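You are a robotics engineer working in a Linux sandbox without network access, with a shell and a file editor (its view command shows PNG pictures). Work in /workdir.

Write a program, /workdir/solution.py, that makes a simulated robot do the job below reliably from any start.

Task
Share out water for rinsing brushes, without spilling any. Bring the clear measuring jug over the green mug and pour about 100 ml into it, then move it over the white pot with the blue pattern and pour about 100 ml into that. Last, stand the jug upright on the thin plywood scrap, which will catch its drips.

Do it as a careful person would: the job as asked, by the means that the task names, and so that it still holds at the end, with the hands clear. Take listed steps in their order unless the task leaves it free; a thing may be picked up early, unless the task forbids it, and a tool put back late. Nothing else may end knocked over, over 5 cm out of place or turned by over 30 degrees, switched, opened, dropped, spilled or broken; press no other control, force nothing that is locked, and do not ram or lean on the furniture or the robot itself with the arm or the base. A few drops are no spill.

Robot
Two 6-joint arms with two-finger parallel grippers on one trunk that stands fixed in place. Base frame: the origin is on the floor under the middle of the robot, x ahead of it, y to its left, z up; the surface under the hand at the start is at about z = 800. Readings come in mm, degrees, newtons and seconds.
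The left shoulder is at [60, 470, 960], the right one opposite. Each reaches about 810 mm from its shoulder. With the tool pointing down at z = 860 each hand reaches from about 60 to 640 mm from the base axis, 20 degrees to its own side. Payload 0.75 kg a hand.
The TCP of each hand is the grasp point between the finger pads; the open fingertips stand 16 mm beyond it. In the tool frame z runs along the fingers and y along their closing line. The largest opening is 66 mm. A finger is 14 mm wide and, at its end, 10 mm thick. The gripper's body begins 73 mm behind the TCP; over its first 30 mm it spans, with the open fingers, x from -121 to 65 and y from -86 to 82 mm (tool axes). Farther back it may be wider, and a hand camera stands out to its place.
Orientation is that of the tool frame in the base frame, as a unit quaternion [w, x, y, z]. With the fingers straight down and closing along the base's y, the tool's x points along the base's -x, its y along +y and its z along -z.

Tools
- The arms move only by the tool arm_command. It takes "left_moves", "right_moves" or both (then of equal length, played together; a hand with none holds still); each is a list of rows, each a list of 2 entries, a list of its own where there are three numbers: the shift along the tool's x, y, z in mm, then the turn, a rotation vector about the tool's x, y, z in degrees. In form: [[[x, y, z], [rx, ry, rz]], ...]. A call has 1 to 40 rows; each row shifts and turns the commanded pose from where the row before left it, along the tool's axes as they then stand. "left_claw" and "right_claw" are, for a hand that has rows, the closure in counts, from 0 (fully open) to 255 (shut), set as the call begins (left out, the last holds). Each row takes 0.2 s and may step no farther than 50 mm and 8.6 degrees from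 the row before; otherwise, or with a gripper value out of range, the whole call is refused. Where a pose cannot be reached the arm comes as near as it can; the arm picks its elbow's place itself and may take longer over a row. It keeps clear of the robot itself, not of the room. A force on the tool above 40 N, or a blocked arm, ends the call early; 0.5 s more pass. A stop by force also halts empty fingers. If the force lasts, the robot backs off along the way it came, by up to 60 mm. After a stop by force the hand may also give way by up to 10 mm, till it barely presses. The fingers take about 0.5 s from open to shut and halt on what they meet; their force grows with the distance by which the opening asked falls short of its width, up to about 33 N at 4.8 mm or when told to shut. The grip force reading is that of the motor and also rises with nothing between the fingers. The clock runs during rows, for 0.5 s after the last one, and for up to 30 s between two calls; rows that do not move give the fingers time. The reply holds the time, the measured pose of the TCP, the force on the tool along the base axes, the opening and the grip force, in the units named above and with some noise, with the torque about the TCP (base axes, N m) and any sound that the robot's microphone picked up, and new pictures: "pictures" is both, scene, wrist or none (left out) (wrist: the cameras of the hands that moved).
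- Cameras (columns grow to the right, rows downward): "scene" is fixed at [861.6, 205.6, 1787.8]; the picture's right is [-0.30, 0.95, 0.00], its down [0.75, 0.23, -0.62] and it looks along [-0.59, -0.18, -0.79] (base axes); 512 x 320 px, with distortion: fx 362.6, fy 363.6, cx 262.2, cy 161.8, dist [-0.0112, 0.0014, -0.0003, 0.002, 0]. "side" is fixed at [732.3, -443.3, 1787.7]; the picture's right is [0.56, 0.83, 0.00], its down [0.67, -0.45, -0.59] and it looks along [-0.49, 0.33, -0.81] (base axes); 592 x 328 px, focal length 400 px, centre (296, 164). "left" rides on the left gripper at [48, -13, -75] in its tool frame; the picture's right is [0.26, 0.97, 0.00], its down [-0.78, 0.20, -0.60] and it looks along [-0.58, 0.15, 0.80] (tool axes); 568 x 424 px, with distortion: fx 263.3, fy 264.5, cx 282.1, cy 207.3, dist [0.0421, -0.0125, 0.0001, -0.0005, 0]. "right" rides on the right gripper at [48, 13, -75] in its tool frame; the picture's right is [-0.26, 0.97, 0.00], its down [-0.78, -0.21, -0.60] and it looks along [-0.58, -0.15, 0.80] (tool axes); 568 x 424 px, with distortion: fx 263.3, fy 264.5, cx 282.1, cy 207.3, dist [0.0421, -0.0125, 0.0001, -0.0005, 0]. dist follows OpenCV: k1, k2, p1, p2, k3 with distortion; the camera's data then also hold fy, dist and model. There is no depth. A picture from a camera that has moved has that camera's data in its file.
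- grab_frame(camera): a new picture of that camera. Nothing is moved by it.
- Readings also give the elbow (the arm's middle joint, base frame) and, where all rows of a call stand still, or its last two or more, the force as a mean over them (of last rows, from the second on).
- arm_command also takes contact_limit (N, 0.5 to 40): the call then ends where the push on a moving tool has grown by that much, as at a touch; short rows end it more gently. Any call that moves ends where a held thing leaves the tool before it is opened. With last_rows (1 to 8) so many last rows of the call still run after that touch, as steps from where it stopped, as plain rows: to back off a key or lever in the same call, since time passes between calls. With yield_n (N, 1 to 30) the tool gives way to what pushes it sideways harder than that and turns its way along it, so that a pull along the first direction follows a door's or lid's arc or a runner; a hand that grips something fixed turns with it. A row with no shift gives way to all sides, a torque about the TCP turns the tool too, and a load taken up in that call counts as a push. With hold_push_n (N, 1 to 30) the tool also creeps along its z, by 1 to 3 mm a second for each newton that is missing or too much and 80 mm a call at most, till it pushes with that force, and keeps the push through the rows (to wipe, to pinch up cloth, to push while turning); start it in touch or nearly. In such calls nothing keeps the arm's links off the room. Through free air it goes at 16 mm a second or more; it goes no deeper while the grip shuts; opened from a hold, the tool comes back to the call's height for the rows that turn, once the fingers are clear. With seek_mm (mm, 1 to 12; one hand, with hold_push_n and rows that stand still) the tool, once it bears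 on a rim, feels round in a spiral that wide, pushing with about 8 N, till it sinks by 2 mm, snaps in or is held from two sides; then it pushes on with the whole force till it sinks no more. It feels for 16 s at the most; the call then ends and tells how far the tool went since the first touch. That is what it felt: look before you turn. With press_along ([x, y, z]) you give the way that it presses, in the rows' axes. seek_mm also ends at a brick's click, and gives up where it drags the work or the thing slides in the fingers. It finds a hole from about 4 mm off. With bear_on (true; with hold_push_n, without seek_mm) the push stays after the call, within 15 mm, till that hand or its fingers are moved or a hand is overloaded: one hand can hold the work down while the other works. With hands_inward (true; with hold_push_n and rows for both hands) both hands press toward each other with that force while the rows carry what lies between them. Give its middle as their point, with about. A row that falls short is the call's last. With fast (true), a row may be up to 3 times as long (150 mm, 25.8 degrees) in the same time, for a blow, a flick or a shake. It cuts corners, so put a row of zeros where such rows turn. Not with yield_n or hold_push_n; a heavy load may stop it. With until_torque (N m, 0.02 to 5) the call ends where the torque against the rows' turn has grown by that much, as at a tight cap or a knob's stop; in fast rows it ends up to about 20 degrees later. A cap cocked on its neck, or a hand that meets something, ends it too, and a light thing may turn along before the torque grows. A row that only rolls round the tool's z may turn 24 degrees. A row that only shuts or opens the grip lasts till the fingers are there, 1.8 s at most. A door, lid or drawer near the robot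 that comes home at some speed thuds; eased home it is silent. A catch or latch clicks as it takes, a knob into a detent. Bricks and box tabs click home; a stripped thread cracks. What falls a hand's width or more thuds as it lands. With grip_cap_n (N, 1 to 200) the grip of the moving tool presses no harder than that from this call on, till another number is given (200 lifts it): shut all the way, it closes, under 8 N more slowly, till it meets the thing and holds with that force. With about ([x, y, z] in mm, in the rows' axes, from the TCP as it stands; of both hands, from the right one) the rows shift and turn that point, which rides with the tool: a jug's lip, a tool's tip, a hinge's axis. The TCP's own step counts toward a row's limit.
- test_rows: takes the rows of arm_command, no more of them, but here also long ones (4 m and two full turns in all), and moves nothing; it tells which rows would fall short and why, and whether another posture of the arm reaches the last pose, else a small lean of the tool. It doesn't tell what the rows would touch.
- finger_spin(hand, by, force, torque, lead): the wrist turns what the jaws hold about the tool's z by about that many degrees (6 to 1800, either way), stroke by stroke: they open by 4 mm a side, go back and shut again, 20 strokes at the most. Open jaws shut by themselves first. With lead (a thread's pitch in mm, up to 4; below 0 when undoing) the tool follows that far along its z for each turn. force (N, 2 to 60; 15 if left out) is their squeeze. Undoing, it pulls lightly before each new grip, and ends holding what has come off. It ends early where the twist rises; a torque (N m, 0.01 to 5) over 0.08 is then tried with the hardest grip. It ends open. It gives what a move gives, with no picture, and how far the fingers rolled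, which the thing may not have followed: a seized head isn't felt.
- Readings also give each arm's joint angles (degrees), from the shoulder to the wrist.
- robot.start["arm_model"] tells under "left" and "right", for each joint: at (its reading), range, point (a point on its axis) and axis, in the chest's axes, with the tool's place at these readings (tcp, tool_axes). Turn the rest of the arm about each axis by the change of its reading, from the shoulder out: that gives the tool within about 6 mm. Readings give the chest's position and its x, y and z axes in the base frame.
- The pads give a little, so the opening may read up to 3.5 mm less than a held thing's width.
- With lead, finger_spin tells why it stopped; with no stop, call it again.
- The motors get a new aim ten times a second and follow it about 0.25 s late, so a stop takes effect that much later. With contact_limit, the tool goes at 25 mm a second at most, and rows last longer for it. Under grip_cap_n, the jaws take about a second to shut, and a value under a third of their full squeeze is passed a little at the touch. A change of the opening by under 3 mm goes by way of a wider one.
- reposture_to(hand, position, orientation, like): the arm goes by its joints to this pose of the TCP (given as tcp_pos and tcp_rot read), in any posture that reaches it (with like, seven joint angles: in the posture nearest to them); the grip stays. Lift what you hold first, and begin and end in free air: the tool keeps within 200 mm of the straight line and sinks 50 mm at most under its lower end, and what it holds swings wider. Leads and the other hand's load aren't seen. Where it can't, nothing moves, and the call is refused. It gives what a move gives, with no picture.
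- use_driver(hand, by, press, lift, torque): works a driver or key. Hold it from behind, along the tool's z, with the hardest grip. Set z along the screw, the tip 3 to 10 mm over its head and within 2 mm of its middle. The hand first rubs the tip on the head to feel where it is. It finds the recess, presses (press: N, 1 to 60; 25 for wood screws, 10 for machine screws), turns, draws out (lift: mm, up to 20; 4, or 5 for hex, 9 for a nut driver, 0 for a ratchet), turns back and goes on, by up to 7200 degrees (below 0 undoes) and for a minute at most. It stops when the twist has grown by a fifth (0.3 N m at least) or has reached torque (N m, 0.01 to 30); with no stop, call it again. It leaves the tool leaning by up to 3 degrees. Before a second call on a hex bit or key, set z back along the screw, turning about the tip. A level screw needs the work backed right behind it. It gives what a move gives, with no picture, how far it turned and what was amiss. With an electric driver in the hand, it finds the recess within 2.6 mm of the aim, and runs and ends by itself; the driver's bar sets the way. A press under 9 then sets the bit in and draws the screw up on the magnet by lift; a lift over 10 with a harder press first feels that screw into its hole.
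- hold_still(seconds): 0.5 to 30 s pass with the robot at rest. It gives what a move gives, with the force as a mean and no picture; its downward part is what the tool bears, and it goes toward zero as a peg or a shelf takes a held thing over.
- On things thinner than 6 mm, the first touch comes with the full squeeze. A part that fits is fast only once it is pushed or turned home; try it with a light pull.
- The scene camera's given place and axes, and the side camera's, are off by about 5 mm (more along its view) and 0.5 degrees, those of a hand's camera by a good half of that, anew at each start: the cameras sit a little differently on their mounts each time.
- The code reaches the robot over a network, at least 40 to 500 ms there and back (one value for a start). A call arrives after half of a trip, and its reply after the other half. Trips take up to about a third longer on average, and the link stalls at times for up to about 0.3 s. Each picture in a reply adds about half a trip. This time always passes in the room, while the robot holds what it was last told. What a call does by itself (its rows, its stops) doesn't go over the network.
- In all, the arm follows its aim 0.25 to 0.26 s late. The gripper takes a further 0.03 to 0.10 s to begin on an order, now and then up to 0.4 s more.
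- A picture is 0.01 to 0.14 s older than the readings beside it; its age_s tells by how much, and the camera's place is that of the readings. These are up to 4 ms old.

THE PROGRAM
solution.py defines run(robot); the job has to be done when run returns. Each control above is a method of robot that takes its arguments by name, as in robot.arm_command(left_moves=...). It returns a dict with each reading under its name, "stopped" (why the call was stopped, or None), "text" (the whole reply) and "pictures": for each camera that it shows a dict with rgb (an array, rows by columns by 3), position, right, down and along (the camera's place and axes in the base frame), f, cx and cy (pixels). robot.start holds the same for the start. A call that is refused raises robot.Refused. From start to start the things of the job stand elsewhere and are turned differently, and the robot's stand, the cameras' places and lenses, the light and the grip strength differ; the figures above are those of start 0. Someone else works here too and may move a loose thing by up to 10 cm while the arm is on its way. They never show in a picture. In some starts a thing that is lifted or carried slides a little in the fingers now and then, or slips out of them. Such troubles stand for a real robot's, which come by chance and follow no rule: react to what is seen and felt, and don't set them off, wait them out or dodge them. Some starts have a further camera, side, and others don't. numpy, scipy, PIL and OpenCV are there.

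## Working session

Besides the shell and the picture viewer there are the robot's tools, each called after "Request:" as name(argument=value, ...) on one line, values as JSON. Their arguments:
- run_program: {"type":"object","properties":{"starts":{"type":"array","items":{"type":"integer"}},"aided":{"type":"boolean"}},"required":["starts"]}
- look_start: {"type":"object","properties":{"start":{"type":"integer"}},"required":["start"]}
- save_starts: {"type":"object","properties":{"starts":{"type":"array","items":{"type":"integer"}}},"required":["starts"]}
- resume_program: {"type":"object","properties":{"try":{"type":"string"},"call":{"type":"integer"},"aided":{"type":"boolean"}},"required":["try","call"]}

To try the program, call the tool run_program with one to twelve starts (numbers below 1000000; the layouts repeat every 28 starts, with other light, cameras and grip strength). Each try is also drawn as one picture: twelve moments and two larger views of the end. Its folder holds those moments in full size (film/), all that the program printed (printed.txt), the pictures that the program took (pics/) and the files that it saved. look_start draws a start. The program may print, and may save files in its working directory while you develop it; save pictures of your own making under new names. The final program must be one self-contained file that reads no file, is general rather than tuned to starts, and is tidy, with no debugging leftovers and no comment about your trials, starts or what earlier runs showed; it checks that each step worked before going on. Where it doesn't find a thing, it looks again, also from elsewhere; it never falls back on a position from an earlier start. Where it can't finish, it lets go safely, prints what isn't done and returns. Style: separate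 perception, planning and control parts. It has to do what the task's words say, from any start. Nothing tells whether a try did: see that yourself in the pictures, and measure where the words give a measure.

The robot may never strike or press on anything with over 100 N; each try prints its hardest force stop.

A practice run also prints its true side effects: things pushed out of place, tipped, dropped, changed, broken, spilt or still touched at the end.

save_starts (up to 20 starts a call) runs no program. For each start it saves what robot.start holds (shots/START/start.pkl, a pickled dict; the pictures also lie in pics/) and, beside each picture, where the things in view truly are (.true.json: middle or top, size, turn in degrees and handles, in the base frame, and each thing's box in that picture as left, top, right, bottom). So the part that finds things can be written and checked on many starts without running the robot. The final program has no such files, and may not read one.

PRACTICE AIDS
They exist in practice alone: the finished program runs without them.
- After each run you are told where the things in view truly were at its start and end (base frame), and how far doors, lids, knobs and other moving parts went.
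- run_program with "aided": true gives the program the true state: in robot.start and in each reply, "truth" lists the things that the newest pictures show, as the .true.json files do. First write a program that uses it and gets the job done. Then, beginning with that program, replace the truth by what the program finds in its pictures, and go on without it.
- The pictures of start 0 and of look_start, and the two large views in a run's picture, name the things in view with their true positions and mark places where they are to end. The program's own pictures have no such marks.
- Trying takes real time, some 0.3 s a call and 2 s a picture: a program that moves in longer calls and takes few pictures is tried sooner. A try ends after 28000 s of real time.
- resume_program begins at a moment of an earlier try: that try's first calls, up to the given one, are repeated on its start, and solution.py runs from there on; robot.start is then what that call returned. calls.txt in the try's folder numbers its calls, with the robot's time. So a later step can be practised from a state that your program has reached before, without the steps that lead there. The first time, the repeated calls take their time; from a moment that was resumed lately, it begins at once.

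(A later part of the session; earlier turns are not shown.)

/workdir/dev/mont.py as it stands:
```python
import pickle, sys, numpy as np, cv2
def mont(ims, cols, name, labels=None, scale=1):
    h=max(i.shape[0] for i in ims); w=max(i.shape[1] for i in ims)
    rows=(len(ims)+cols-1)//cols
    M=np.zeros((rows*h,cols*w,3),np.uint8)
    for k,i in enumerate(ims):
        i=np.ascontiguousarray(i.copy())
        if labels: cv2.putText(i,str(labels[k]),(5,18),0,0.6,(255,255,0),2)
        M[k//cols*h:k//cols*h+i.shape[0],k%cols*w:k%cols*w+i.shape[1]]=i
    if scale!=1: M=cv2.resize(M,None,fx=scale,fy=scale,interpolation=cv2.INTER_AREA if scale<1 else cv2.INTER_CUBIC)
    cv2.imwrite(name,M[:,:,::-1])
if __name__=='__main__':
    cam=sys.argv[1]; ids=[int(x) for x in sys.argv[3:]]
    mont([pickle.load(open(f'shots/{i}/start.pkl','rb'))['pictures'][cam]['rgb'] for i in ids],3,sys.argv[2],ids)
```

```bash
cd /workdir; cat src/g_planning.py
```

```text
# =============================================================================
# Planning
# =============================================================================

WRISTS = (-1, 1)
APPROACH = 55.0
CLEAR_HEIGHT = TABLE_Z + JUG_HEIGHT + 20    # a hand above this passes over all the things
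STAND_EDGE, STAND_TOP = 170.0, 835.0        # the robot's own base plate
REST = np.array([0.0, -35, 95, 0, 100, 0])
POUR_TILTS = np.arange(0.0, 81, 8)
RIMS = {"mug": (MUG_RADIUS, MUG_HEIGHT), "pot": (POT_RADIUS, POT_HEIGHT)}
JUG_POINTS = np.vstack([circle(jug_radius(z), z, around(14) + np.pi / 14) for z in (0, 35, 70, 100, 125, 145)]
                       + [[LIP, (64, 0, 130), (HANDLE_X - 6, 0, 42), (HANDLE_X - 6, 0, 90)]])


@dataclass(eq=False)
class Hold:
    """A way for one arm to hold the jug."""
    hand: str
    wrist: int
    tool: np.ndarray        # pose of the tool in the jug's frame
    opening: float          # of the fingers on the way in
    widths: tuple           # least and most between them when they hold
    lift: float             # height to which the jug is raised before it is carried
    pours: bool             # firm enough to pour with
    droop: float = 0.0      # degrees by which the lifted jug will hang forward

    @property
    def grip(self):
        """Expected pose of the carried jug in the tool frame."""
        pivot = shift(*self.tool[:3, 3])
        return inverse(self.tool) @ pivot @ turn(1, self.droop) @ inverse(pivot)


def handle_hold(hand, wrist, side, pitch):
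    """From the side, one finger through the handle, so that the jug cannot slide out."""
    tool = shift(HANDLE_X, 0, 80) @ turn(2, side * 90) @ turn(1, 90 + pitch) @ shift(0, 0, 1)
    return Hold(hand, wrist, tool, opening=30, widths=(7, 13), lift=140, pours=True, droop=3)


def rim_hold(hand, angle, slant):
    """Pinches the wall from above. It serves to turn a jug whose handle is out of reach."""
    height = JUG_HEIGHT - 20
    taper = math.degrees(math.atan2(JUG_TOP - JUG_FOOT, JUG_HEIGHT))
    wall = turn(2, angle) @ shift(jug_radius(height) - JUG_WALL / 2, 0, height) @ turn(1, taper)
    tool = wall @ turn(2, -90) @ turn(1, 180 + slant)
    return Hold(hand, 1, tool, opening=34, widths=(1, 9), lift=40, pours=False)


HOLDS = [handle_hold(*way) for way in itertools.product(HANDS, WRISTS, (-1, 1), (10, 16))]
HOLDS += [rim_hold(hand, side * angle, slant) for hand in HANDS for side in (-1, 1)
          for angle, slant in ((55, 0), (125, 0), (90, -28), (90, 28))]


@dataclass
class Leg:
    """One spell of carrying: pick the jug up, pour into `targets`, stand it at `stand`."""
    hold: Hold
    targets: list
    stand: np.ndarray
    last: bool


def jug_balls(poses):
    points = apply(poses, JUG_POINTS)
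    return np.concatenate([points, np.ones(points.shape[:-1] + (1,))], -1)


def ball_gap(first, second):
    """Least distance between two sets of balls; `first` may have leading axes."""
    distance = np.linalg.norm(first[..., :, None, :3] - second[..., None, :, :3], axis=-1)
    return (distance - first[..., :, None, 3] - second[..., None, :, 3]).min((-1, -2))


def solid_gap(balls, solids):
    """Least distance from balls to upright cylinders (x, y, radius, top)."""
    beside = np.hypot(balls[..., None, 0] - solids[:, 0], balls[..., None, 1] - solids[:, 1]) - solids[:, 2]
    above = balls[..., None, 2] - solids[:, 3]
    distance = np.hypot(np.maximum(beside, 0), np.maximum(above, 0)) + np.minimum(np.maximum(beside, above), 0)
    return (distance - balls[..., None, 3]).min((-1, -2))


def joint_line(start, end, step=4.0):
    return np.linspace(start, end, 2 + int(np.abs(end - start).max() / step))


def shortfall(value, ample, least):
    """0 where `value` is ample, rising to 1 at the least allowed, and infinite below."""
    value = np.nan_to_num(value, nan=-999.0)
    return np.where(value < least, np.inf, np.clip((ample - value) / (ample - least), 0, 1) ** 2)


def strain(q):
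    """Cost of postures near a joint limit or with the elbow almost straight."""
    return shortfall(joint_margin(q), 20, 4) + shortfall(q[..., 2], 50, 27)


def chain_cost(q):
    """Cost of a straight move of the tool through the postures along the last but one axis."""
    with np.errstate(invalid="ignore"):
        jump = np.abs(np.diff(q, axis=-2)).max((-1, -2), initial=0)
    return strain(q).max(-1) + shortfall(-jump, -20, -45) + shortfall(np.abs(q[..., 4]).min(-1), 25, 9)


def usable_part(path):
    """The path up to where the arm can no longer follow it."""
    end = len(path)
    while end > 1 and np.isinf(chain_cost(path[:end])):
        end -= 1
    return path[:end]


class Planner:
    """Chooses postures and paths from the belief. It moves nothing."""

    def __init__(self, belief):
        self.belief = belief
        self.random = np.random.default_rng(1)

    # --- clearance -----------------------------------------------------------------

    def solids(self, with_jug):
        b = self.belief
        rows = [(*SHOULDER[hand][:2], 85, 930) for hand in HANDS]
        for name in b.anchor:
            if name == "jug" and (b.holder or not with_jug):
                continue
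            pose = b.pose(name)
            for x, radius, height in SOLIDS[name]:
                if name in b.unturned:
                    x, radius = 0, abs(x) + radius
                rows.append((*apply(pose, np.array([[x, 0, 0]]))[0, :2], radius, pose[2, 3] + height))
        return np.array(rows)

    def floor(self, balls):
        """Height to stay above: away from the job's things, tall clutter may stand."""
        things = np.array([self.belief.pose(name)[:2, 3] for name in self.belief.anchor] or [[400, 0]])
        away = np.linalg.norm(balls[..., None, :2] - things, axis=-1).min(-1)
        clutter = np.clip(2 * np.minimum(away - 290, balls[..., 0] - 400), 0, 290)
        return np.where(balls[..., 0] - balls[..., 3] < STAND_EDGE, STAND_TOP, TABLE_Z + 6 + clutter)

    def occupied(self, hand, q):
        """Balls that fill an arm, and the jug if it holds it, at all these postures."""
        b = self.belief
        balls = b.balls(hand, q).reshape(-1, 4)
        if b.holder != hand:
            return balls
        return np.vstack([balls, jug_balls(b.tool(hand, q) @ b.grip()).reshape(-1, 4)[::3] + [0, 0, 0, 14]])

    def gap(self, hand, q, opening, grip=None, at_jug=False, others=()):
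        """Clearance of the arm at postures q, and of the jug if held with `grip`.

        `at_jug` leaves out the standing jug; `others` are further balls to keep clear of.
        """
        frames = self.belief.frames(hand, q)
        balls = arm_balls(frames, opening)
        forearm = len(hand_balls(0))
        upper_arm = forearm + len(FOREARM_BALLS)
        moving = balls[..., :upper_arm, :]
        gaps = [(moving[..., 2] - moving[..., 3] - self.floor(moving)).min(-1),
                solid_gap(moving, self.solids(grip is None and not at_jug)),
                ball_gap(balls[..., :forearm - 2, :], balls[..., upper_arm:, :]),
                ball_gap(balls[..., 8:forearm - 2, :], balls[..., forearm:upper_arm - 1, :]) + 18]
        if grip is not None:
            jug = jug_balls(frames[-1] @ grip)
            gaps += [solid_gap(jug, self.solids(False)), ball_gap(jug[..., ::2, :], balls[..., forearm:, :])]
            balls = np.concatenate([balls, jug[..., ::2, :]], -2)
        if len(others):
            gaps.append(ball_gap(balls, others) - 25)
        return np.nan_to_num(np.min(gaps, 0), nan=-999.0)

    def other_arm(self, hand):
        return self.occupied(OTHER[hand], self.belief.joints[OTHER[hand]])

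    def lowest(self, hand, q):
        balls = self.belief.balls(hand, q)[..., :len(hand_balls(0)), :]
        return (balls[..., 2] - balls[..., 3]).min(-1)

    # --- picking up and standing -------------------------------------------------------

    def way_in(self, hold, stands):
        """Postures on the way in to the standing jug."""
        steps = shift(0, 0, np.linspace(-APPROACH, 0, 4))
        return self.belief.solve(hold.hand, stands[..., None, :, :] @ hold.tool @ steps, hold.wrist)

    def way_up(self, hold, stands):
        """Postures on the way up from there with the jug hanging level."""
        steps = shift(0, 0, np.arange(0, hold.lift + 1, 20))
        return self.belief.solve(hold.hand, steps @ stands[..., None, :, :] @ inverse(hold.grip), hold.wrist)

    def stand_cost(self, hold, stands):
        """Cost of picking the jug up from, or standing it at, each stand."""
        way_in, way_up = self.way_in(hold, stands), self.way_up(hold, stands)
        cost = chain_cost(np.concatenate([way_in, way_up[:, :3]], 1))
        ok = np.isfinite(cost)
        if ok.any():
            gap = self.gap(hold.hand, way_in[ok][:, [0, 2, 3]], hold.opening, at_jug=True).min(-1)
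            cost[ok] += (shortfall(gap, 30, 8) + 0.3 * shortfall(-np.abs(way_in[ok, -1, 3]), -100, -172)
                         + np.minimum(chain_cost(way_up[ok]), 1))
        return cost + (0 if hold.pours else 1)

    # --- pouring -------------------------------------------------------------------------

    def pour_poses(self, target, bearing, tilts):
        """Poses of the jug as it tips toward `bearing`, its lip over the target."""
        radius, height = RIMS[target]
        tilts = np.asarray(tilts, float)
        drop = JUG_HEIGHT * np.cos(np.radians(tilts)) * np.clip((58 - tilts) / 30, 0, 1)
        back = radius * 0.2 + 50 * np.clip((40 - tilts) / 40, 0, 1)
        lip = shift(-back, 0, height + 26 + np.maximum(drop, 0)) @ turn(1, tilts) @ shift(*-LIP)
        place = shift(*self.belief.pose(target)[:2, 3], TABLE_Z)
        return place @ turn(2, np.asarray(bearing)[..., None]) @ lip

    def pour_postures(self, hold, target, bearing, tilts):
        poses = self.pour_poses(target, bearing, tilts)
        return self.belief.solve(hold.hand, poses @ inverse(hold.grip), hold.wrist)

    def pour_costs(self, hold, target, bearings):
        """Cost of pouring into the target toward each bearing."""
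        q = self.pour_postures(hold, target, bearings, POUR_TILTS)
        cost = chain_cost(q) + (0 if hold.pours else np.inf)
        ok = np.isfinite(cost)
        if ok.any():
            gap = self.gap(hold.hand, q[ok], HANDLE_THICKNESS, hold.grip).min(-1)
            cost[ok] += shortfall(gap, 22, 3) + 0.3 * shortfall(-np.abs(q[ok, 0, 3]), -100, -172)
        return cost

    # --- the order of legs -----------------------------------------------------------------

    def free_spots(self, known):
        """Places between the things, where the table is known to be flat and free."""
        b = self.belief
        corners = [b.pose(name)[:2, 3] for name in ("mug", "pot", "plywood")] + list(known)
        hull = cv2.convexHull(np.array(corners, np.float32))
        grid = [p for p in itertools.product(range(240, 640, 30), range(-400, 300, 45))
                if cv2.pointPolygonTest(hull, p, False) >= 0]
        spots = np.array(grid + list(known), float)
        on_board = apply(inverse(b.pose("plywood")), np.column_stack([spots, 0 * spots[:, 0]]))
        beside = np.maximum(np.abs(on_board[:, :2]) - np.array(PLYWOOD_SIZE[:2]) / 2, 0)
        return spots[np.linalg.norm(beside, axis=1) > JUG_FOOT + 12]

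    def stands_at(self, spots, z):
        """Stands at these spots in every turn, and the cost of how near they are to the things."""
        stands = (shift(spots[:, 0], spots[:, 1], z)[:, None] @ turn(2, np.arange(0, 360, 15))).reshape(-1, 4, 4)
        cost = shortfall(solid_gap(jug_balls(stands), self.solids(False)), 50, 8)
        return stands[np.isfinite(cost)], cost[np.isfinite(cost)]

    def final_stands(self):
        board = self.belief.pose("plywood")
        along = np.array([0, -18, 18])
        spots = apply(board, np.stack([along, 0 * along, 0 * along], -1))
        stands, cost = self.stands_at(spots, TABLE_Z + PLYWOOD_SIZE[2])
        return stands, cost + 0.03 * np.linalg.norm(stands[:, :2, 3] - board[:2, 3], axis=1)

    def next_leg(self, targets, known_spots, held, penalty):
        """First leg of the cheapest way to serve the targets in order and end on the plywood.

        `held` is the Hold that has the jug already, if any. `penalty(hold, step)` is the
        added cost of a step that has failed before.
        """
        leg_cost, stages = 2.0, len(targets) + 1
        holds = HOLDS + ([held] if held else [])
        spots, spot_cost = self.stands_at(self.free_spots(known_spots), TABLE_Z)
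        finals, final_cost = self.final_stands()
        at_spot = np.array([self.stand_cost(hold, spots) for hold in holds]) + spot_cost / 2
        at_final = np.array([self.stand_cost(hold, finals) + penalty(hold, "plywood") for hold in holds]) + final_cost
        pours = np.array([[self.pour_costs(hold, target, np.arange(0, 360, 10)).min() + penalty(hold, target)
                           for target in targets] for hold in holds]).reshape(len(holds), -1)

        from_spot = np.full((stages, len(spots)), np.inf)
        for _ in range(5):
            ending = at_spot[None] + from_spot[:, None]
            onward = ending.min(-1, initial=np.inf)
            onward[-1] = np.minimum(onward[-1], at_final.min(-1, initial=np.inf))
            carrying = np.array([[pours[:, k:j].sum(1) + onward[j] + (0 if j >= k else np.inf)
                                  for j in range(stages)] for k in range(stages)])
            from_spot = (leg_cost + at_spot[None] + carrying.min(1)[..., None])[:, :len(HOLDS)].min(1)

        if held:
            first = np.array([np.inf] * len(HOLDS) + [0])
        else:
            here = self.belief.pose("jug")[None]
            first = np.array([self.stand_cost(hold, here)[0] + penalty(hold, "jug") for hold in holds])
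        total = carrying[0] + first
        done, way = np.unravel_index(total.argmin(), total.shape)
        if not np.isfinite(total[done, way]):
            return None
        last = done == len(targets) and at_final[way].min(initial=np.inf) <= onward[done, way]
        stand = finals[at_final[way].argmin()] if last else spots[ending[done, way].argmin()]
        return Leg(holds[way], targets[:done], stand, last)

    def refuges(self, hold, known_spots):
        """Every stand that this hold can put the jug on, easiest first."""
        stands, cost = (np.concatenate(parts) for parts in zip(
            self.final_stands(), self.stands_at(self.free_spots(known_spots), TABLE_Z)))
        cost = cost + self.stand_cost(hold, stands)
        return [stands[i] for i in np.argsort(cost) if np.isfinite(cost[i])]

    # --- paths -------------------------------------------------------------------------------

    def climb(self, hand, q):
        """Postures straight up from q, until the empty hand is above the things."""
        b = self.belief
        rises = np.arange(20, CLEAR_HEIGHT - self.lowest(hand, q) + 20, 20)
        path = usable_part(np.vstack([q, b.solve(hand, shift(0, 0, rises) @ b.tool(hand, q), np.sign(q[4]))]))
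        gap = self.gap(hand, path, b.opening[hand])
        return path[np.logical_and.accumulate(gap >= min(gap[0], 15) - 3)]

    def route(self, hand, goal, tries=60):
        """Pieces of path that take the empty hand to `goal` clear of everything, or None."""
        b, others = self.belief, self.other_arm(hand)
        up, down = self.climb(hand, b.joints[hand]), self.climb(hand, goal)[::-1]
        start, end = up[-1], down[0]

        def margins(path):
            return np.array([self.gap(hand, path, b.opening[hand], others=others) - 25,
                             self.lowest(hand, path) - CLEAR_HEIGHT])

        def clear(path):
            have = margins(path)
            gone = np.r_[0, np.abs(np.diff(path, axis=0)).max(1).cumsum()]
            need = np.minimum(have[:, :1] + gone / 3, have[:, -1:] + (gone[-1] - gone) / 3) - 4
            return (have >= np.minimum(need, 0)).all()

        def raised(q, amount):
            return q - amount * np.array([0, 1, 0.3, 0, 0, 0])

        detours = [[], [raised((start + end) / 2, 12)], [raised(start, 15), raised(end, 15)],
                   [raised(start, 30), raised(end, 30)], [raised(start, 15), REST, raised(end, 15)]]
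        detours += [[raised(q, 15) + self.random.normal(size=6) * [20, 15, 15, 20, 20, 20] for q in (start, end)]
                    for _ in range(tries)]
        for vias in detours:
            if all(np.isfinite(strain(via)) for via in vias):
                points = [start, *vias, end]
                pieces = [joint_line(a, c) for a, c in zip(points, points[1:])]
                if clear(np.vstack(pieces)):
                    return [piece for piece in [up, *pieces, down] if len(piece) > 1]
        return None

    def carry_route(self, hand, goal):
        """Postures that carry the jug upright to `goal` clear of everything, or None."""
        b, others = self.belief, self.other_arm(hand)
        start, grip = b.joints[hand], b.grip()

        def attitude(q):
            jug = b.tool(hand, q) @ grip
            return np.concatenate([57.3 * jug[..., 2, :2], jug[..., 2:3, 3] / 6], -1)

        def gap(q):
            return self.gap(hand, q, b.opening[hand], grip, others=others)

        ends = gap(np.array([start, goal]))
        for rise, bend in itertools.product((0, 50, 110, 160), (0, 20, -20, 40)):
            path = joint_line(start, goal, 3)
            hump = np.sin(np.linspace(0, np.pi, len(path)))[:, None]
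            wanted = np.linspace(attitude(start), attitude(goal), len(path)) + hump ** 0.7 * [0, 0, rise / 6]
            path = path + hump * [0, -bend, bend, 0, 0, 0]
            for _ in range(14):
                now = attitude(path)
                slope = (attitude(path[:, None] + 0.1 * np.eye(6)) - now[:, None]) / 0.1
                step = np.linalg.solve(slope.transpose(0, 2, 1) @ slope + 0.05 * np.eye(3),
                                       (wanted - now)[..., None])
                path = path + np.clip(0.7 * (slope @ step)[..., 0], -10, 10)
            smooth = np.abs(np.diff(path, axis=0)).max() < 12 and np.abs(attitude(path) - wanted).max() < 4
            reachable = (joint_margin(path).min() > 2 and path[:, 2].min() > 22
                         and (path[:, 4] * np.sign(goal[4])).min() > 7)
            if smooth and reachable and gap(path).min() >= min(20, ends.min() - 3):
                return path
        return None

    # --- looking ---------------------------------------------------------------------------------

    def viewpoints(self, picture, point, elevations, distances, others):
        """Clear postures from which a hand's camera sees `point` above the fingers."""
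        hand = picture.name
        grid = np.array(list(itertools.product(range(0, 360, 15), elevations, distances, range(0, 360, 30))), float)
        grid += self.random.uniform(-1, 1, grid.shape) * [7, 4, 25, 15]
        cameras = (shift(*point) @ turn(2, grid[:, 0]) @ turn(1, 90 + grid[:, 1]) @ shift(0, 0, -grid[:, 2])
                   @ turn(2, grid[:, 3]) @ turn(0, -13))
        q = np.vstack([self.belief.solve(hand, cameras @ inverse(picture.mount), wrist) for wrist in WRISTS])
        with np.errstate(invalid="ignore"):
            ok = (strain(q) < 0.9) & (np.abs(q[:, 4]) > 14) & (np.abs(q[:, 3]) < 135)
        nearness = np.tile(grid[:, 2], 2)[ok] * self.random.uniform(1, 2, ok.sum())
        q = q[ok][np.argsort(nearness)[:240]]
        if len(q):
            q = q[self.lowest(hand, q) > CLEAR_HEIGHT]
        clear = [self.gap(hand, posture, FULL_OPENING, others=others) > 30 for posture in q]
        return q[np.array(clear, bool)][:60]

    def best_views(self, picture, postures, names, goal, level=None):
        """The postures, ordered by how little doubt about `goal` a picture from there would leave.

        Given a `level`, the water's surface at that height in the jug is to be seen as well.
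        """
        b = self.belief
        slope = b.slope(goal)[1] * spread_of(0.7, 1)[:, None]
        saved, doubts = b.snapshot(), []
        blockers = {name: b.blockers(picture, name) for name in names}
        for q in postures:
            b.forget("shake", np.diag(b.PRIORS["shake"] ** 2))
            doubt = np.abs(q - b.joints[picture.name]).max() / 600
            for name in names:
                pose, relation = b.relation(picture, name, q)
                view = b.view(picture, name, pose, b.pose(name), blockers[name])
                motion = picture.edge_motion(view.edges, pose, view.normal)
                b.correct(relation, np.zeros(6), motion.T @ (view.contrast[:, None] ** 2 * motion))
                doubt += 2 * max(0.0, 1 - view.contrast.sum() / 90)
                if name == "jug" and level:
                    view = b.view(picture, name, pose, b.pose(name), blockers[name], water_edges(level, UP))
                    rise = picture.edge_motion(view.edges, pose, view.normal)[:, 5] * view.contrast
                    doubt += 8 / (np.linalg.norm(rise) + 0.1)
            doubts.append(doubt + math.sqrt(np.trace(slope @ b.cov @ slope.T)))
            b.restore(saved)
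        return postures[np.argsort(doubts)]
```

```bash
cd /workdir; cat src/h_control.py src/i_job.py
```

```text
# =============================================================================
# Control
# =============================================================================

class Trouble(Exception):
    """A step did not work; another way may."""


class Lost(Exception):
    """The job cannot be finished."""


def read_pose(reply, hand):
    w, x, y, z = reply[hand + "_tcp_rot"]
    pose = shift(*reply[hand + "_tcp_pos"])
    pose[:3, :3] = Rotation.from_quat([x, y, z, w]).as_matrix()
    return pose


class Arms:
    """Drives the arms along joint paths, making up for the joints' friction and sag."""

    LAG = np.array([0.2, 0.95, 0.35, 0.2, 0.3, 0.25])       # degrees by which a moving joint trails
    COMPLIANCE = np.array([0, 0.35, 0.15, 0.9, 0.3, 3.9])   # degrees per N m
    OWN_WEIGHT = np.array([0, 9, 6, 3, 0, 0])               # N at the hand that each joint feels
    BRISK, CAREFUL, SLOW = (42, 7.5), (22, 4.0), (8, 1.8)   # mm and degrees per row
    ROWS = 40

    def __init__(self, robot, belief):
        self.robot, self.belief = robot, belief
        self.read, self.order, self.aim = {}, {}, {}
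        self.load = dict.fromkeys(HANDS, 0.0)
        self.trim = {hand: np.zeros(6) for hand in HANDS}
        self.trail = {hand: np.zeros(6) for hand in HANDS}
        self.note(robot.start)
        for hand in HANDS:
            self.synchronise(hand)

    def note(self, reply):
        for hand in HANDS:
            self.read[hand] = read_pose(reply, hand)
            self.belief.joints[hand] = np.delete(np.array(reply[hand + "_joint angles"], float), 2)
            self.belief.opening[hand] = reply[hand + "_grip_width"]
        return reply

    def command_for(self, hand, q):
        """Joint angles to ask for so that the arm, with its load, comes to rest at q."""
        frames = arm_frames(hand, q)
        torque = self.OWN_WEIGHT * joint_torques(hand, frames, apply(frames[-1], -120 * UP[None])[0])
        if self.belief.holder == hand:
            middle = apply(frames[-1] @ self.belief.grip(), 40 * UP[None])[0]
            torque += self.load[hand] * joint_torques(hand, frames, middle)
        return q - self.COMPLIANCE * torque + self.trim[hand] + self.LAG * self.trail[hand]

    def swing(self, hand, q):
        """Go by the joints to a posture nearby. The robot's commanded pose is known afterwards."""
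        self.trail[hand] = np.zeros(6)
        like = self.command_for(hand, q)
        pose = tool_pose(hand, like)
        x, y, z, w = Rotation.from_matrix(pose[:3, :3]).as_quat().tolist()
        self.note(self.robot.reposture_to(hand=hand, position=pose[:3, 3].tolist(), orientation=[w, x, y, z],
                                          like=np.insert(like, 2, 0).tolist()))
        self.order[hand], self.aim[hand] = pose, q

    def synchronise(self, hand):
        """Take up from where the arm is: rows only say how to change the commanded pose."""
        self.trim[hand] = np.zeros(6)
        try:
            self.swing(hand, self.belief.joints[hand])
        except self.robot.Refused:
            self.order[hand], self.aim[hand] = self.read[hand], self.belief.joints[hand]

    def send(self, hand, postures, rest=2, load=None, **options):
        """One call: a row for each posture, then `rest` rows that stand still.

        Over the rows the weight that the hand is expected to bear changes to `load`.
        """
        poses = [self.order[hand]]
        loads = np.linspace(self.load[hand], self.load[hand] if load is None else load, len(postures) + 1)
        for q, self.load[hand] in zip(postures, loads[1:]):
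            self.trail[hand] = np.clip(self.trail[hand] + (q - self.aim[hand]) / 0.25, -1, 1)
            self.aim[hand] = q
            poses.append(tool_pose(hand, self.command_for(hand, q)))
        poses = np.array(poses + poses[-1:] * rest)
        rows = [[t[3:].tolist(), t[:3].tolist()] for t in to_twist(inverse(poses[:-1]) @ poses[1:])]
        try:
            reply = self.note(self.robot.arm_command(**{hand + "_moves": rows}, **options))
        except self.robot.Refused as refusal:
            reply = {"stopped": str(refusal)}
        self.order[hand] = poses[-1]
        if reply["stopped"] or np.abs(self.belief.joints[hand] - self.aim[hand]).max() > 20:
            self.synchronise(hand)
            raise Trouble(f"the {hand} arm was stopped: {reply['stopped'] or 'it fell short'}")
        return reply

    def follow(self, hand, path, speed, free=True):
        """Go along a path of postures, easing in and out. In `free` air, learn from the miss."""
        path = np.vstack([self.aim[hand], path[min(1, len(path) - 1):]])
        poses = tool_pose(hand, path)
        steps = to_twist(inverse(poses[:-1]) @ poses[1:])
        rows = np.max([np.linalg.norm(steps[:, 3:], axis=1) / speed[0],
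                       np.linalg.norm(steps[:, :3], axis=1) / speed[1],
                       np.abs(np.diff(path, axis=0)).max(1) / (1.6 * speed[1])], 0)
        along = np.r_[0, np.cumsum(rows + 1e-6)]
        calls = math.ceil(along[-1] / (self.ROWS - 9))
        count = math.ceil(along[-1] / calls) + 4
        pace = np.minimum(np.minimum(np.arange(count) + 1, count - np.arange(count)), 4)
        for call in range(calls):
            marks = (call + pace.cumsum() / pace.sum()) * along[-1] / calls
            postures = np.stack([np.interp(marks, along, joint) for joint in path.T], -1)
            self.send(hand, postures)
            if free and abs(postures[-1, 4]) > 15:
                moved = np.abs(postures[-1] - postures[-min(count, 7)]) > 1
                miss = np.clip(self.aim[hand] - self.belief.joints[hand], -1.5, 1.5)
                self.trim[hand] = np.clip(self.trim[hand] + 0.6 * moved * miss, -2.5, 2.5)

    def travel(self, hand, path):
        """Move the empty hand. Near the straight wrist, poses do not fix the joints: swing there."""
        straight = np.convolve(np.abs(path[:, 4]) < 8, np.ones(3))[1:-1] > 0
        cuts = [0, *(np.flatnonzero(np.diff(straight)) + 1), len(path)]
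        for first, end in zip(cuts, cuts[1:]):
            if straight[first]:
                for q in path[first:end][::-6][::-1]:
                    self.swing(hand, q)
            else:
                self.follow(hand, path[max(first - 1, 0):end], self.BRISK)

    def miss(self, hand):
        """How far the tool is from where it should be; a degree counts as 1.5 mm."""
        twist = to_twist(inverse(tool_pose(hand, self.aim[hand])) @ self.read[hand])
        return np.linalg.norm(twist * spread_of(1.5, 1))

    def settle(self, hand, tolerance=3.0, tries=3):
        """Nudge the arm until it reads the posture aimed at."""
        for _ in range(tries):
            if self.miss(hand) < tolerance:
                return
            error = np.clip(self.aim[hand] - self.belief.joints[hand], -2, 2)
            error[np.abs(error) < 0.15] = 0
            self.trim[hand] = self.trim[hand] + 0.7 * error
            self.trail[hand] = np.clip(self.trail[hand] + 1.2 * np.sign(error), -1, 1)
            self.send(hand, [self.aim[hand]])

    def bear(self, hand, weight):
        """Take up or hand over a weight (N) on the spot."""
        self.send(hand, [self.aim[hand]] * 4, load=weight)

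    def fingers(self, hand, opening):
        """Set the fingers' opening (0 shuts them hard) and return the width that results."""
        self.send(hand, [], rest=5, **{hand + "_claw": round(255 * (1 - opening / FULL_OPENING))})
        return self.belief.opening[hand]

    def wait(self, seconds):
        self.note(self.robot.hold_still(seconds=seconds))

    def photograph(self, camera):
        """A new picture; that of a hand's camera comes with fresh readings."""
        if camera in HANDS:
            return self.send(camera, [], rest=1, pictures="wrist")["pictures"][camera]
        return self.robot.grab_frame(camera=camera)["pictures"][camera]


# =============================================================================
# The job
# =============================================================================

class Job:
    """Finds the things, then plans and does one step at a time, checking each."""

    TILES = list(itertools.product(range(240, 661, 60), range(-620, 450, 60)))
    PORTION, NEAR_ENOUGH = 100.0, 9.0
    POUR_HEAD = 2.0         # degrees beyond the geometric tilt that the water needs to run off
    MOST_TROUBLES = 8

    def __init__(self, robot):
        self.belief = Belief()
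        self.eyes = Eyes(self.belief)
        self.planner = Planner(self.belief)
        self.arms = Arms(robot, self.belief)
        self.fixed = [name for name in ("scene", "side") if name in robot.start["pictures"]]
        self.waiting = ["mug", "pot"]
        self.poured = dict.fromkeys(self.waiting, 0.0)
        self.volume = None      # of the water in the jug, once it has been seen
        self.head = self.POUR_HEAD
        self.hold = None
        self.spots = []         # where the jug has stood
        self.failures = Counter()
        self.finished = False

    # --- moving and looking -----------------------------------------------------------

    def go(self, hand, posture):
        """Take the empty hand to a posture. False if no clear way is found."""
        pieces = self.planner.route(hand, posture)
        for piece in pieces or ():
            self.arms.travel(hand, piece)
        return pieces is not None

    def rest(self, hand):
        if np.abs(self.belief.joints[hand] - REST).max() > 4 and not self.go(hand, REST):
            raise Trouble(f"there is no clear way to draw back the {hand} arm")

    def snap(self, camera):
        data = self.arms.photograph(camera)
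        return self.eyes.picture(camera, data, self.arms.read.get(camera))

    def post(self, hand, names, goal, busy=(), level=None):
        """Move an empty hand to a good place to see the named things, clear of the balls `busy`."""
        b, planner = self.belief, self.planner
        if b.opening[hand] < FULL_OPENING - 3:
            self.arms.fingers(hand, FULL_OPENING)
        point = np.mean([apply(b.pose(name), MIDDLES[name][None])[0] for name in names], 0)
        elevations = (22, 34, 46) if level else (72, 84) if names[0] in b.unturned else (42, 58, 75)
        others = np.vstack([planner.other_arm(hand), *busy])
        sample = self.eyes.samples[hand]
        postures = planner.viewpoints(sample, point, elevations, (250, 320, 400, 490), others)
        return any(self.go(hand, q) for q in planner.best_views(sample, postures, names, goal, level)[:6])

    def look(self, hand, names, goal):
        """Look at standing things with a hand's camera. Returns the Fits of what was seen."""
        self.rest(OTHER[hand])
        return self.eyes.observe(self.snap(hand), names) if self.post(hand, names, goal) else {}

    def inspect(self, name):
        """Whether a close look shows the thing where it is believed to be."""
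        b = self.belief
        near, far = sorted(HANDS, key=lambda hand: math.dist(b.pose(name)[:3, 3], SHOULDER[hand]))
        misses = 0
        for hand in (near, near, far, near, far):
            if name not in self.look(hand, [name], lambda x: b.pose(name, x)):
                misses += 1
            elif name != "jug" or name not in b.unturned:
                return True
            if misses > 2:
                break
        return False

    def overviews(self):
        """Sets of pictures of the table: from the fixed cameras, then from a hand above each part."""
        for hand in HANDS:
            self.rest(hand)
        yield [self.snap(camera) for camera in self.fixed]
        for hand, y in (("right", -120), ("left", 120), ("right", -360), ("left", 320)):
            self.rest(OTHER[hand])
            postures = self.planner.viewpoints(self.eyes.samples[hand], (430, y, TABLE_Z), (65, 80), (450,),
                                               self.planner.other_arm(hand))
            if any(self.go(hand, q) for q in postures[:6]):
                yield [self.snap(hand)]

    def find(self, name):
        """Search the table for a thing that is not where it was believed to be."""
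        for pictures in self.overviews():
            for stand in self.eyes.candidates(name, pictures, self.TILES)[:2]:
                saved = self.belief.snapshot()
                self.eyes.adopt(name, stand, 20)
                if self.inspect(name):
                    return
                self.belief.restore(saved)
        raise Lost(f"the {name} was not found standing on the table")

    def survey(self):
        """Find all four things and look at each from close by."""
        first = [self.snap(hand) for hand in HANDS]
        pictures = next(self.overviews())
        self.eyes.map_brightness(pictures[0])
        for name in EDGES:
            for stand in self.eyes.candidates(name, pictures, self.TILES)[:1]:
                self.eyes.adopt(name, stand, 20)
        for picture in pictures + first:
            self.eyes.observe(picture)
        for name in EDGES:
            if name not in self.belief.anchor or not self.inspect(name):
                self.find(name)

    def glance(self, cameras, names):
        """Take in a picture from each camera. Returns the names of the things seen."""
        return {name for camera in cameras for name in self.eyes.observe(self.snap(camera), names)}

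    def has_moved(self, name, before, distance):
        return name in self.belief.unturned - {"mug"} or math.dist(self.belief.pose(name)[:2, 3], before[:2, 3]) > distance

    # --- picking the jug up -------------------------------------------------------------

    def sight_jug(self, hold):
        """Look with the hand that is to grasp until its way to the jug is known well."""
        b, before = self.belief, self.belief.pose("jug")
        for _ in range(5):
            posture = self.planner.way_in(hold, b.pose("jug"))[-1]
            if self.has_moved("jug", before, 25) or np.isnan(posture).any():
                return False

            def goal(x):
                return inverse(b.tool(hold.hand, posture, x)) @ b.pose("jug", x) @ hold.tool

            if "jug" in self.look(hold.hand, ["jug"], goal) and b.doubt(goal) < 2.4:
                return not self.has_moved("jug", before, 25)
        raise Trouble("the jug could not be seen well enough to grasp it")

    def pick_up(self, hold):
        b, arms, planner, hand = self.belief, self.arms, self.planner, hold.hand
        if not self.sight_jug(hold):
            return
        stand = b.pose("jug")
        arms.fingers(hand, hold.opening)
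        if np.isinf(planner.stand_cost(hold, stand[None])[0]) or not self.go(hand, planner.way_in(hold, stand)[0]):
            raise Trouble("there is no clear way to the jug")
        seen = self.glance([hand, *self.fixed], ["jug"])
        if self.has_moved("jug", stand, 8):
            return
        stand = b.pose("jug")
        way_in = planner.way_in(hold, stand)
        arms.follow(hand, way_in[:3], Arms.SLOW)
        arms.follow(hand, way_in[2:], Arms.SLOW, free=False)
        arms.settle(hand)
        if arms.miss(hand) > 8 or not hold.widths[0] < arms.fingers(hand, 0) < hold.widths[1]:
            self.let_go(hold)
            raise Trouble("the fingers did not close on the jug as they should")

        if all(math.dist(stand[:2, 3], spot) > 20 for spot in self.spots):
            self.spots.append(tuple(stand[:2, 3]))
        self.hold = hold
        b.take(hand, replace(hold, tool=inverse(stand) @ b.tool(hand)).grip)
        arms.bear(hand, self.weight())
        arms.follow(hand, usable_part(planner.way_up(self.held(), stand)), Arms.SLOW)
        self.check_grip()

    def weight(self):
        return 1.4 + (self.volume or 290) / 102

    def held(self):
        """The present Hold as it is measured. After too long a slide it is not fit to pour with."""
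        tool = inverse(self.belief.grip())
        slide = to_twist(inverse(self.hold.tool) @ tool)
        firm = tool[2, 3] < self.hold.tool[2, 3] + 19 and slide[5] > -8 and abs(slide[1]) < 12
        return replace(self.hold, tool=tool, droop=0, pours=self.hold.pours and firm)

    def check_grip(self):
        if self.belief.opening[self.hold.hand] < self.hold.widths[0]:
            raise Trouble("the jug has left the fingers")

    def let_go(self, hold):
        """Open the fingers and draw them straight back."""
        b, hand = self.belief, hold.hand
        self.arms.fingers(hand, hold.opening)
        back = b.tool(hand, self.arms.aim[hand]) @ shift(0, 0, np.linspace(0, -APPROACH, 4))
        self.arms.follow(hand, usable_part(b.solve(hand, back, hold.wrist)), Arms.SLOW, free=False)

    # --- carrying and watching ----------------------------------------------------------

    def carry(self, goals):
        """Carry the jug to the first of these postures that has a clear way. Returns its index."""
        hand = self.hold.hand
        self.rest(OTHER[hand])
        for index, goal in enumerate(goals):
            path = self.planner.carry_route(hand, goal)
            if path is not None:
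                self.arms.follow(hand, path, Arms.CAREFUL)
                self.check_grip()
                return index
        raise Trouble("there is no clear way to carry the jug")

    def watch(self, name, work, level=None):
        """Post the free hand to see the held jug and a thing, clear of the postures of the `work`."""
        b, hand = self.belief, self.hold.hand
        b.loosen(1)
        busy = [self.planner.occupied(hand, work)]
        return self.post(OTHER[hand], ["jug", name], lambda x: inverse(b.pose(name, x)) @ b.pose("jug", x), busy, level)

    def see_held(self, name):
        """A picture from the watching hand, or None unless it shows both the held jug and the thing."""
        self.check_grip()
        self.belief.loosen(1)
        picture = self.snap(OTHER[self.hold.hand])
        seen = set(self.eyes.observe(picture, ["jug", name]))
        if name not in seen:
            seen |= self.glance(self.fixed, [name]) & {name}
        return picture if {"jug", name} <= seen else None

    # --- pouring ----------------------------------------------------------------------------

    def gauge(self, target, work, expected, spread):
        """The water in the upright jug, as seen from the present or another viewpoint; else None."""
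        low, high = (level_of_volume(expected + side * spread) for side in (-1, 1))
        for attempt in range(3):
            if attempt and not self.watch(target, work, level_of_volume(expected)):
                break
            picture = self.see_held(target)
            level = picture and self.eyes.water_level(picture, max(low, JUG_FLOOR + 6), high)
            if level:
                return volume_at_level(level)
        return None

    def tip(self, target, bearing, first, last, speed):
        """Tip the jug from one tilt to another, its lip staying over the target."""
        hold, tilts = self.held(), np.linspace(first, last, 2 + int(abs(last - first) / 3))
        path = self.planner.pour_postures(hold, target, bearing, tilts)
        if not (joint_margin(path) > 0).all():
            raise Trouble(f"the jug cannot be tipped over the {target} from here")
        self.arms.follow(hold.hand, path, speed)

    def pour(self, target, bearing, keep):
        """Tip the jug until about `keep` stays in it, and bring it upright again. Returns the tilt."""
        b, hand, place = self.belief, self.hold.hand, self.belief.pose(target)
        brink, full = tilt_for_volume(self.volume) - 7, tilt_for_volume(keep) + self.head
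        self.tip(target, bearing, 0, brink, Arms.CAREFUL)
        try:
            for _ in range(3):
                if not self.see_held(target) or self.has_moved(target, place, 12):
                    raise Trouble(f"the jug's lip was not seen over the {target}")
                miss = apply(b.pose("jug"), LIP[None]) - apply(self.planner.pour_poses(target, bearing, brink)[0], LIP[None])
                if np.linalg.norm(miss) < 6:
                    break
                self.tip(target, bearing, brink, brink, Arms.SLOW)
            self.tip(target, bearing, brink, full, Arms.SLOW)
            self.arms.wait(2.0)
            self.see_held(target)
            reached = lean(b.pose("jug"))
            self.tip(target, bearing, full, brink - 5, Arms.CAREFUL)
            self.arms.wait(1.0)
        finally:
            self.upright(target, bearing, place)
        return reached

    def upright(self, target, bearing, place):
        self.tip(target, bearing, lean(self.belief.pose("jug")), 0, Arms.CAREFUL)
        self.arms.wait(1.5)

    def serve(self, target):
        """Bring the jug over the target and pour its portion, measuring what has left the jug."""
        b, planner, place = self.belief, self.planner, self.belief.pose(target)
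        bearings = np.arange(0, 360, 10)
        costs = planner.pour_costs(self.held(), target, bearings)
        bearings = bearings[np.argsort(costs)[:min(8, np.isfinite(costs).sum())]]
        works = planner.pour_postures(self.held(), target, bearings, POUR_TILTS)
        choice = self.carry(works[:, 0])
        bearing, work = bearings[choice], works[choice, ::2]

        expected, spread = (self.volume, 25) if self.volume else (330, 200)
        if not self.watch(target, work, level_of_volume(expected)):
            raise Trouble(f"there is no place from which to watch the {target}")
        volume = self.gauge(target, work, expected, spread)
        if self.has_moved(target, place, 15) or not self.held().pours:
            return
        self.volume = volume or self.volume
        if not self.volume or np.isinf(planner.pour_costs(self.held(), target, [bearing])[0]):
            raise Trouble(f"the water cannot be measured and poured over the {target} from here")

        for _ in range(5):
            missing = self.PORTION - self.poured[target]
            if missing < self.NEAR_ENOUGH:
                self.waiting.remove(target)
                return
            keep = self.volume - min(missing, 75)
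            tilt = self.pour(target, bearing, keep)
            left = self.gauge(target, work, keep, 70) or keep
            print(f"DBG {target} vol {self.volume:.0f} keep {keep:.0f} left {left:.0f} cmd {tilt_for_volume(keep) + self.head:.1f} reached {tilt:.1f} geo {tilt_for_volume(left):.1f}")
            self.head += tilt_for_volume(keep) - tilt_for_volume(left)
            self.poured[target] += self.volume - left
            self.volume = left
            self.arms.bear(self.hold.hand, self.weight())
        raise Trouble(f"the {target} has not had its portion")

    # --- standing the jug -----------------------------------------------------------------------

    def set_down(self, stand):
        """Carry the jug over a stand, make sure of the place, lower it and let go."""
        b, planner, hand = self.belief, self.planner, self.hold.hand
        board = b.pose("plywood")
        way_up = usable_part(planner.way_up(self.held(), stand))
        height = len(way_up) - self.carry(way_up[:1:-1])
        beside = min(("mug", "pot", "plywood"), key=lambda name: math.dist(b.pose(name)[:2, 3], stand[:2, 3]))
        work = np.vstack([way_up[::2], planner.way_in(self.held(), stand)[:1]])
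        for _ in range(2):
            if self.watch(beside, work) and self.see_held(beside):
                break
        self.glance(self.fixed, ["mug", "pot", "plywood"])
        if self.has_moved("plywood", board, 15):
            return
        if stand[2, 3] > TABLE_Z + 1:
            stand = shift(*(b.pose("plywood") - board)[:2, 3], 0) @ stand
        self.lower(stand, height)

    def lower(self, stand, height):
        b, arms, planner, hold = self.belief, self.arms, self.planner, self.held()
        if np.isinf(planner.stand_cost(hold, stand[None])[0]):
            raise Trouble("the jug cannot be stood there as it is held now")
        arms.follow(hold.hand, usable_part(planner.way_up(hold, stand))[:height][:0:-1][[0, *range(height - 1)]], Arms.SLOW)
        arms.settle(hold.hand)
        arms.follow(hold.hand, planner.way_up(hold, shift(0, 0, -2) @ stand)[1::-1], Arms.SLOW, free=False)
        arms.bear(hold.hand, 0)
        if b.pose("jug")[2, 3] > stand[2, 3] + 10:
            raise Trouble("the jug did not come down to its stand")
        b.release(stand[2, 3], 5)
        self.hold = None
        self.let_go(hold)

    def on_plywood(self):
        b = self.belief
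        place = (inverse(b.pose("plywood")) @ b.pose("jug"))[:2, 3]
        return (np.abs(place) < np.array(PLYWOOD_SIZE[:2]) / 2 - JUG_FOOT + 12).all()

    # --- the whole ----------------------------------------------------------------------------------

    def step(self):
        """Plan afresh and do the next thing."""
        b, held = self.belief, self.hold and self.held()
        if not held and "jug" in b.unturned and not self.inspect("jug"):
            self.find("jug")
        if not held and not self.waiting and self.on_plywood():
            self.finished = self.inspect("plywood") and self.inspect("jug") and self.on_plywood()
            if not self.finished:
                b.unturned.add("jug")
            return

        def penalty(hold, step):
            return 3 * self.failures[self.hold if hold is held else hold, step]

        leg = self.planner.next_leg(self.waiting, self.spots or [tuple(b.pose("jug")[:2, 3])], held, penalty)
        if leg is None:
            raise Lost("the arms cannot reach what is left of the job")
        attempt = self.hold or leg.hold, "jug" if not held else leg.targets[0] if leg.targets else "plywood"
        print("DBG", attempt[1], leg.hold.hand, HOLDS.index(attempt[0]), leg.targets, leg.last)
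        try:
            if not held:
                self.pick_up(leg.hold)
            elif leg.targets:
                self.serve(leg.targets[0])
            else:
                self.set_down(leg.stand)
        except Trouble:
            self.failures[attempt] += 1
            raise

    def do(self):
        self.survey()
        for _ in range(20):
            self.step()
            if self.finished:
                break
        for hand in HANDS:
            self.rest(hand)
        print("DBG", self.finished, self.poured)
```

```bash
cd /workdir/dev; cat lib.py hook.py y1.py vs.py sc.py; cat ../runs/017_start14/printed.txt
```

```text
import pickle,sys,glob,json
sys.path.insert(0,'/workdir/dev')
from mont import mont
def load(*names):
    src=''.join(open(f).read() for n in names for f in sorted(glob.glob(f'/workdir/src/{n}*.py')))
    open('/workdir/tmp/_m.py','w').write(src); return compile(src,'/workdir/tmp/_m.py','exec')
NAMES={'jug':'measuring jug','mug':'mug','pot':'flower pot','plywood':'plywood scrap'}
def tthing(t,name):
    t=t['truth'] if isinstance(t,dict) and 'truth' in t else t
    t=t['things'] if isinstance(t,dict) else t
    for x in t:
        if x['name']==NAMES[name]: return x
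def txy(t,name):
    import numpy as np
    x=tthing(t,name)
    if x is None: return None
    off={'jug':14,'mug':19}.get(name,0); a=np.radians(x['yaw'])
    return np.array([x['centre'][0]-off*np.cos(a),x['centre'][1]-off*np.sin(a),x['yaw']+(180 if name=='jug' else 0)])
def runlog(run): return pickle.load(open(f'/workdir/runs/{run}/log.pkl','rb'))


# ---- development only ----
import pickle, time
_NAMES={'jug':'measuring jug','mug':'mug','pot':'flower pot','plywood':'plywood scrap'}
class _Log:
    def __init__(s,robot): s._r=robot; s.start=robot.start; s.Refused=robot.Refused; s.calls=[('start',{},robot.start)]; s.truth={}; s.take(robot.start)
    def take(s,r):
        for x in r.get('truth') or []: s.truth[x['name']]=x
    def __getattr__(s,name):
        def call(**kw):
            try: r=getattr(s._r,name)(**kw)
            except s.Refused as e:
                s.calls.append((name,kw,{'refused':str(e)})); print('REFUSED',name,str(e)[:200]); raise
            s.calls.append((name,kw,r)); s.take(r); return r
        return call
    def save(s): pickle.dump(s.calls,open('calls.pkl','wb'))
def _true(log,name):
    x=log.truth[_NAMES[name]]; off={'jug':14,'mug':19}.get(name,0); a=np.radians(x['yaw'])
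    return np.array([x['centre'][0]-off*np.cos(a),x['centre'][1]-off*np.sin(a),x['yaw']+(180 if name=='jug' else 0)])
def _r(v,n=0): return np.round(np.asarray(v,float),n).tolist() if n else np.round(np.asarray(v,float)).astype(int).tolist()
def run(robot):
    log=_Log(robot)
    try: _run(log)
    finally: log.save()
_SHOTS=[]
def _state(b): return dict(x=b.x.copy(),cov=b.cov.copy(),anchor=dict(b.anchor),unturned=set(b.unturned),holder=b.holder,joints=dict(b.joints),opening=dict(b.opening))
def _run(log):
    j=Job(log); b=j.belief; E=j.eyes; obs=E.observe; wl=E.water_level; pic=E.picture
    def picture(name,data,tool=None):
        p=pic(name,data,tool); p.call=len(log.calls)-1; return p
    def observe(p,focus=()):
        st=_state(b); seen=obs(p,focus)
        _SHOTS.append(dict(kind='obs',call=p.call,name=p.name,focus=list(focus),state=st,after=_state(b),seen={k:(round(f.share,2),round(f.expected)) for k,f in seen.items()})); return seen
    def water_level(p,lo,hi):
        L=wl(p,lo,hi); _SHOTS.append(dict(kind='level',call=p.call,name=p.name,state=_state(b),lo=lo,hi=hi,level=L)); print('DBG level',p.call,L); return L
    E.picture,E.observe,E.water_level=picture,observe,water_level
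    try: j.do()
    finally: pickle.dump(_SHOTS,open('shots.pkl','wb'))
# vs.py RUN [calls...] : list shots, or draw them with the believed edges
from lib import *
exec(load('a','b','c','d_','e_','f_','g_','h_'))
np.set_printoptions(suppress=True,linewidth=200,precision=1)
class Run:
    def __init__(s,run):
        s.C=pickle.load(open(f'/workdir/runs/{run}/calls.pkl','rb')); s.S=pickle.load(open(f'/workdir/runs/{run}/shots.pkl','rb'))
    def setup(s,sh,key='state'):
        b=Belief(); E=Eyes(b); o=[x for x in s.S if x['name']=='scene'][0]
        E.map_brightness(Picture('scene',s.C[o['call']][2]['pictures']['scene']))
        for k,v in sh[key].items(): setattr(b,k,v.copy() if hasattr(v,'copy') else v)
        r=s.C[sh['call']][2]; n=sh['name']
        if n in HANDS: b.joints[n]=np.delete(np.array(r[n+'_joint angles'],float),2)
        return b,E,E.picture(n,r['pictures'][n],read_pose(r,n) if n in HANDS else None)
def draw(b,p,level=None,z=1,crop=None,dots=True):
    im=cv2.resize(p.rgb[...,::-1],None,fx=z,fy=z,interpolation=cv2.INTER_CUBIC).copy()
    for n in b.anchor:
        pose=b.relation(p,n)[0]
        for col,e in [((0,255,255),None)]+([((255,0,255),water_edges(level,b.pose(n)[2,:3])[::3])] if n=='jug' and level else []):
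            v=b.view(p,n,pose,b.pose(n),b.blockers(p,n),e)
            for px,c in zip(v.pixels,v.contrast):
                if dots: cv2.circle(im,tuple(np.rint((px+.5)*z-.5).astype(int).tolist()),0 if z<2 else 1,col if c>.6 else (0,0,255) if e is None else col,-1)
    if crop:
        c=p.project(apply(b.relation(p,'jug')[0],np.array([[0,0,60.]])))[0]*z; im=cv2.getRectSubPix(im,(crop,crop),tuple(c.tolist()))
    return im
def grid(ims,n,path='/workdir/tmp/a.png'):
    h=max(i.shape[0] for i in ims); w=max(i.shape[1] for i in ims); ims=[cv2.copyMakeBorder(i,0,h-i.shape[0],0,w-i.shape[1],0) for i in ims]; ims+=[0*ims[0]]*(-len(ims)%n)
    cv2.imwrite(path,np.vstack([np.hstack(ims[k:k+n]) for k in range(0,len(ims),n)]))
if __name__=='__main__':
    R=Run(sys.argv[1])
    if len(sys.argv)==2:
        for sh in R.S: print(sh['call'],sh['name'],*((sh['focus'],sh['seen']) if sh['kind']=='obs' else ('LEVEL',sh['level'])))
    else:
        ims=[]
        for c in map(int,sys.argv[2:]):
            sh=[x for x in R.S if x['call']==c][-1]; b,E,p=R.setup(sh,'after' if 'after' in sh else 'state'); im=draw(b,p,sh.get('level'))
            cv2.putText(im,str(c),(5,20),0,.7,(0,255,0),2); ims.append(im)
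        grid(ims,2 if len(ims)<5 else 3)
import pickle,sys,numpy as np
np.set_printoptions(suppress=True,linewidth=200,precision=1)
C=pickle.load(open(f'/workdir/runs/{sys.argv[1]}/calls.pkl','rb')); H=sys.argv[4] if len(sys.argv)>4 else 'right'
for i in range(int(sys.argv[2]),min(len(C),int(sys.argv[3]))):
    n,kw,r=C[i]
    rows=kw.get(H+'_moves',[]); m=np.array([[np.linalg.norm(a),np.linalg.norm(b)] for a,b in rows]).reshape(-1,2)
    print(i,n,{k:v for k,v in kw.items() if 'moves' not in k and k not in('position','orientation','like')},len(rows),m.max(0,initial=0),r.get('t'),np.delete(r.get(H+'_joint angles',[0]*7),2),r.get(H+'_tcp_pos'),r.get(H+'_contact_force'),r.get(H+'_grip_width'),r.get('stopped') or '',r.get('refused',''))
DBG jug right 11 ['mug', 'pot'] True
DBG mug right 11 ['mug', 'pot'] True
DBG level 35 42.12638475071877
DBG level 45 35.10025039461583
DBG mug vol 302 keep 227 left 245 cmd 63.6 reached 63.2 geo 60.7
DBG level 56 30.854681890115494
DBG mug vol 245 keep 202 left 211 cmd 65.8 reached 65.7 geo 62.4
DBG level 67 29.604681890115494
DBG mug vol 211 keep 202 left 202 cmd 66.3 reached 66.0 geo 62.9
DBG pot right 11 ['pot'] True
Traceback (most recent call last):
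  File "solution.py", line 1853, in run
    try: _run(log)
         ~~~~^^^^^
  File "solution.py", line 1867, in _run
    try: j.do()
         ~~~~^^
  File "solution.py", line 1824, in do
    self.step()
    ~~~~~~~~~^^
  File "solution.py", line 1814, in step
    self.serve(leg.targets[0])
    ~~~~~~~~~~^^^^^^^^^^^^^^^^
  File "solution.py", line 1741, in serve
    tilt = self.pour(target, bearing, keep)
  File "solution.py", line 1696, in pour
    raise Trouble(f"the jug's lip was not seen over the {target}")
<run_path>.Trouble: the jug's lip was not seen over the pot
```

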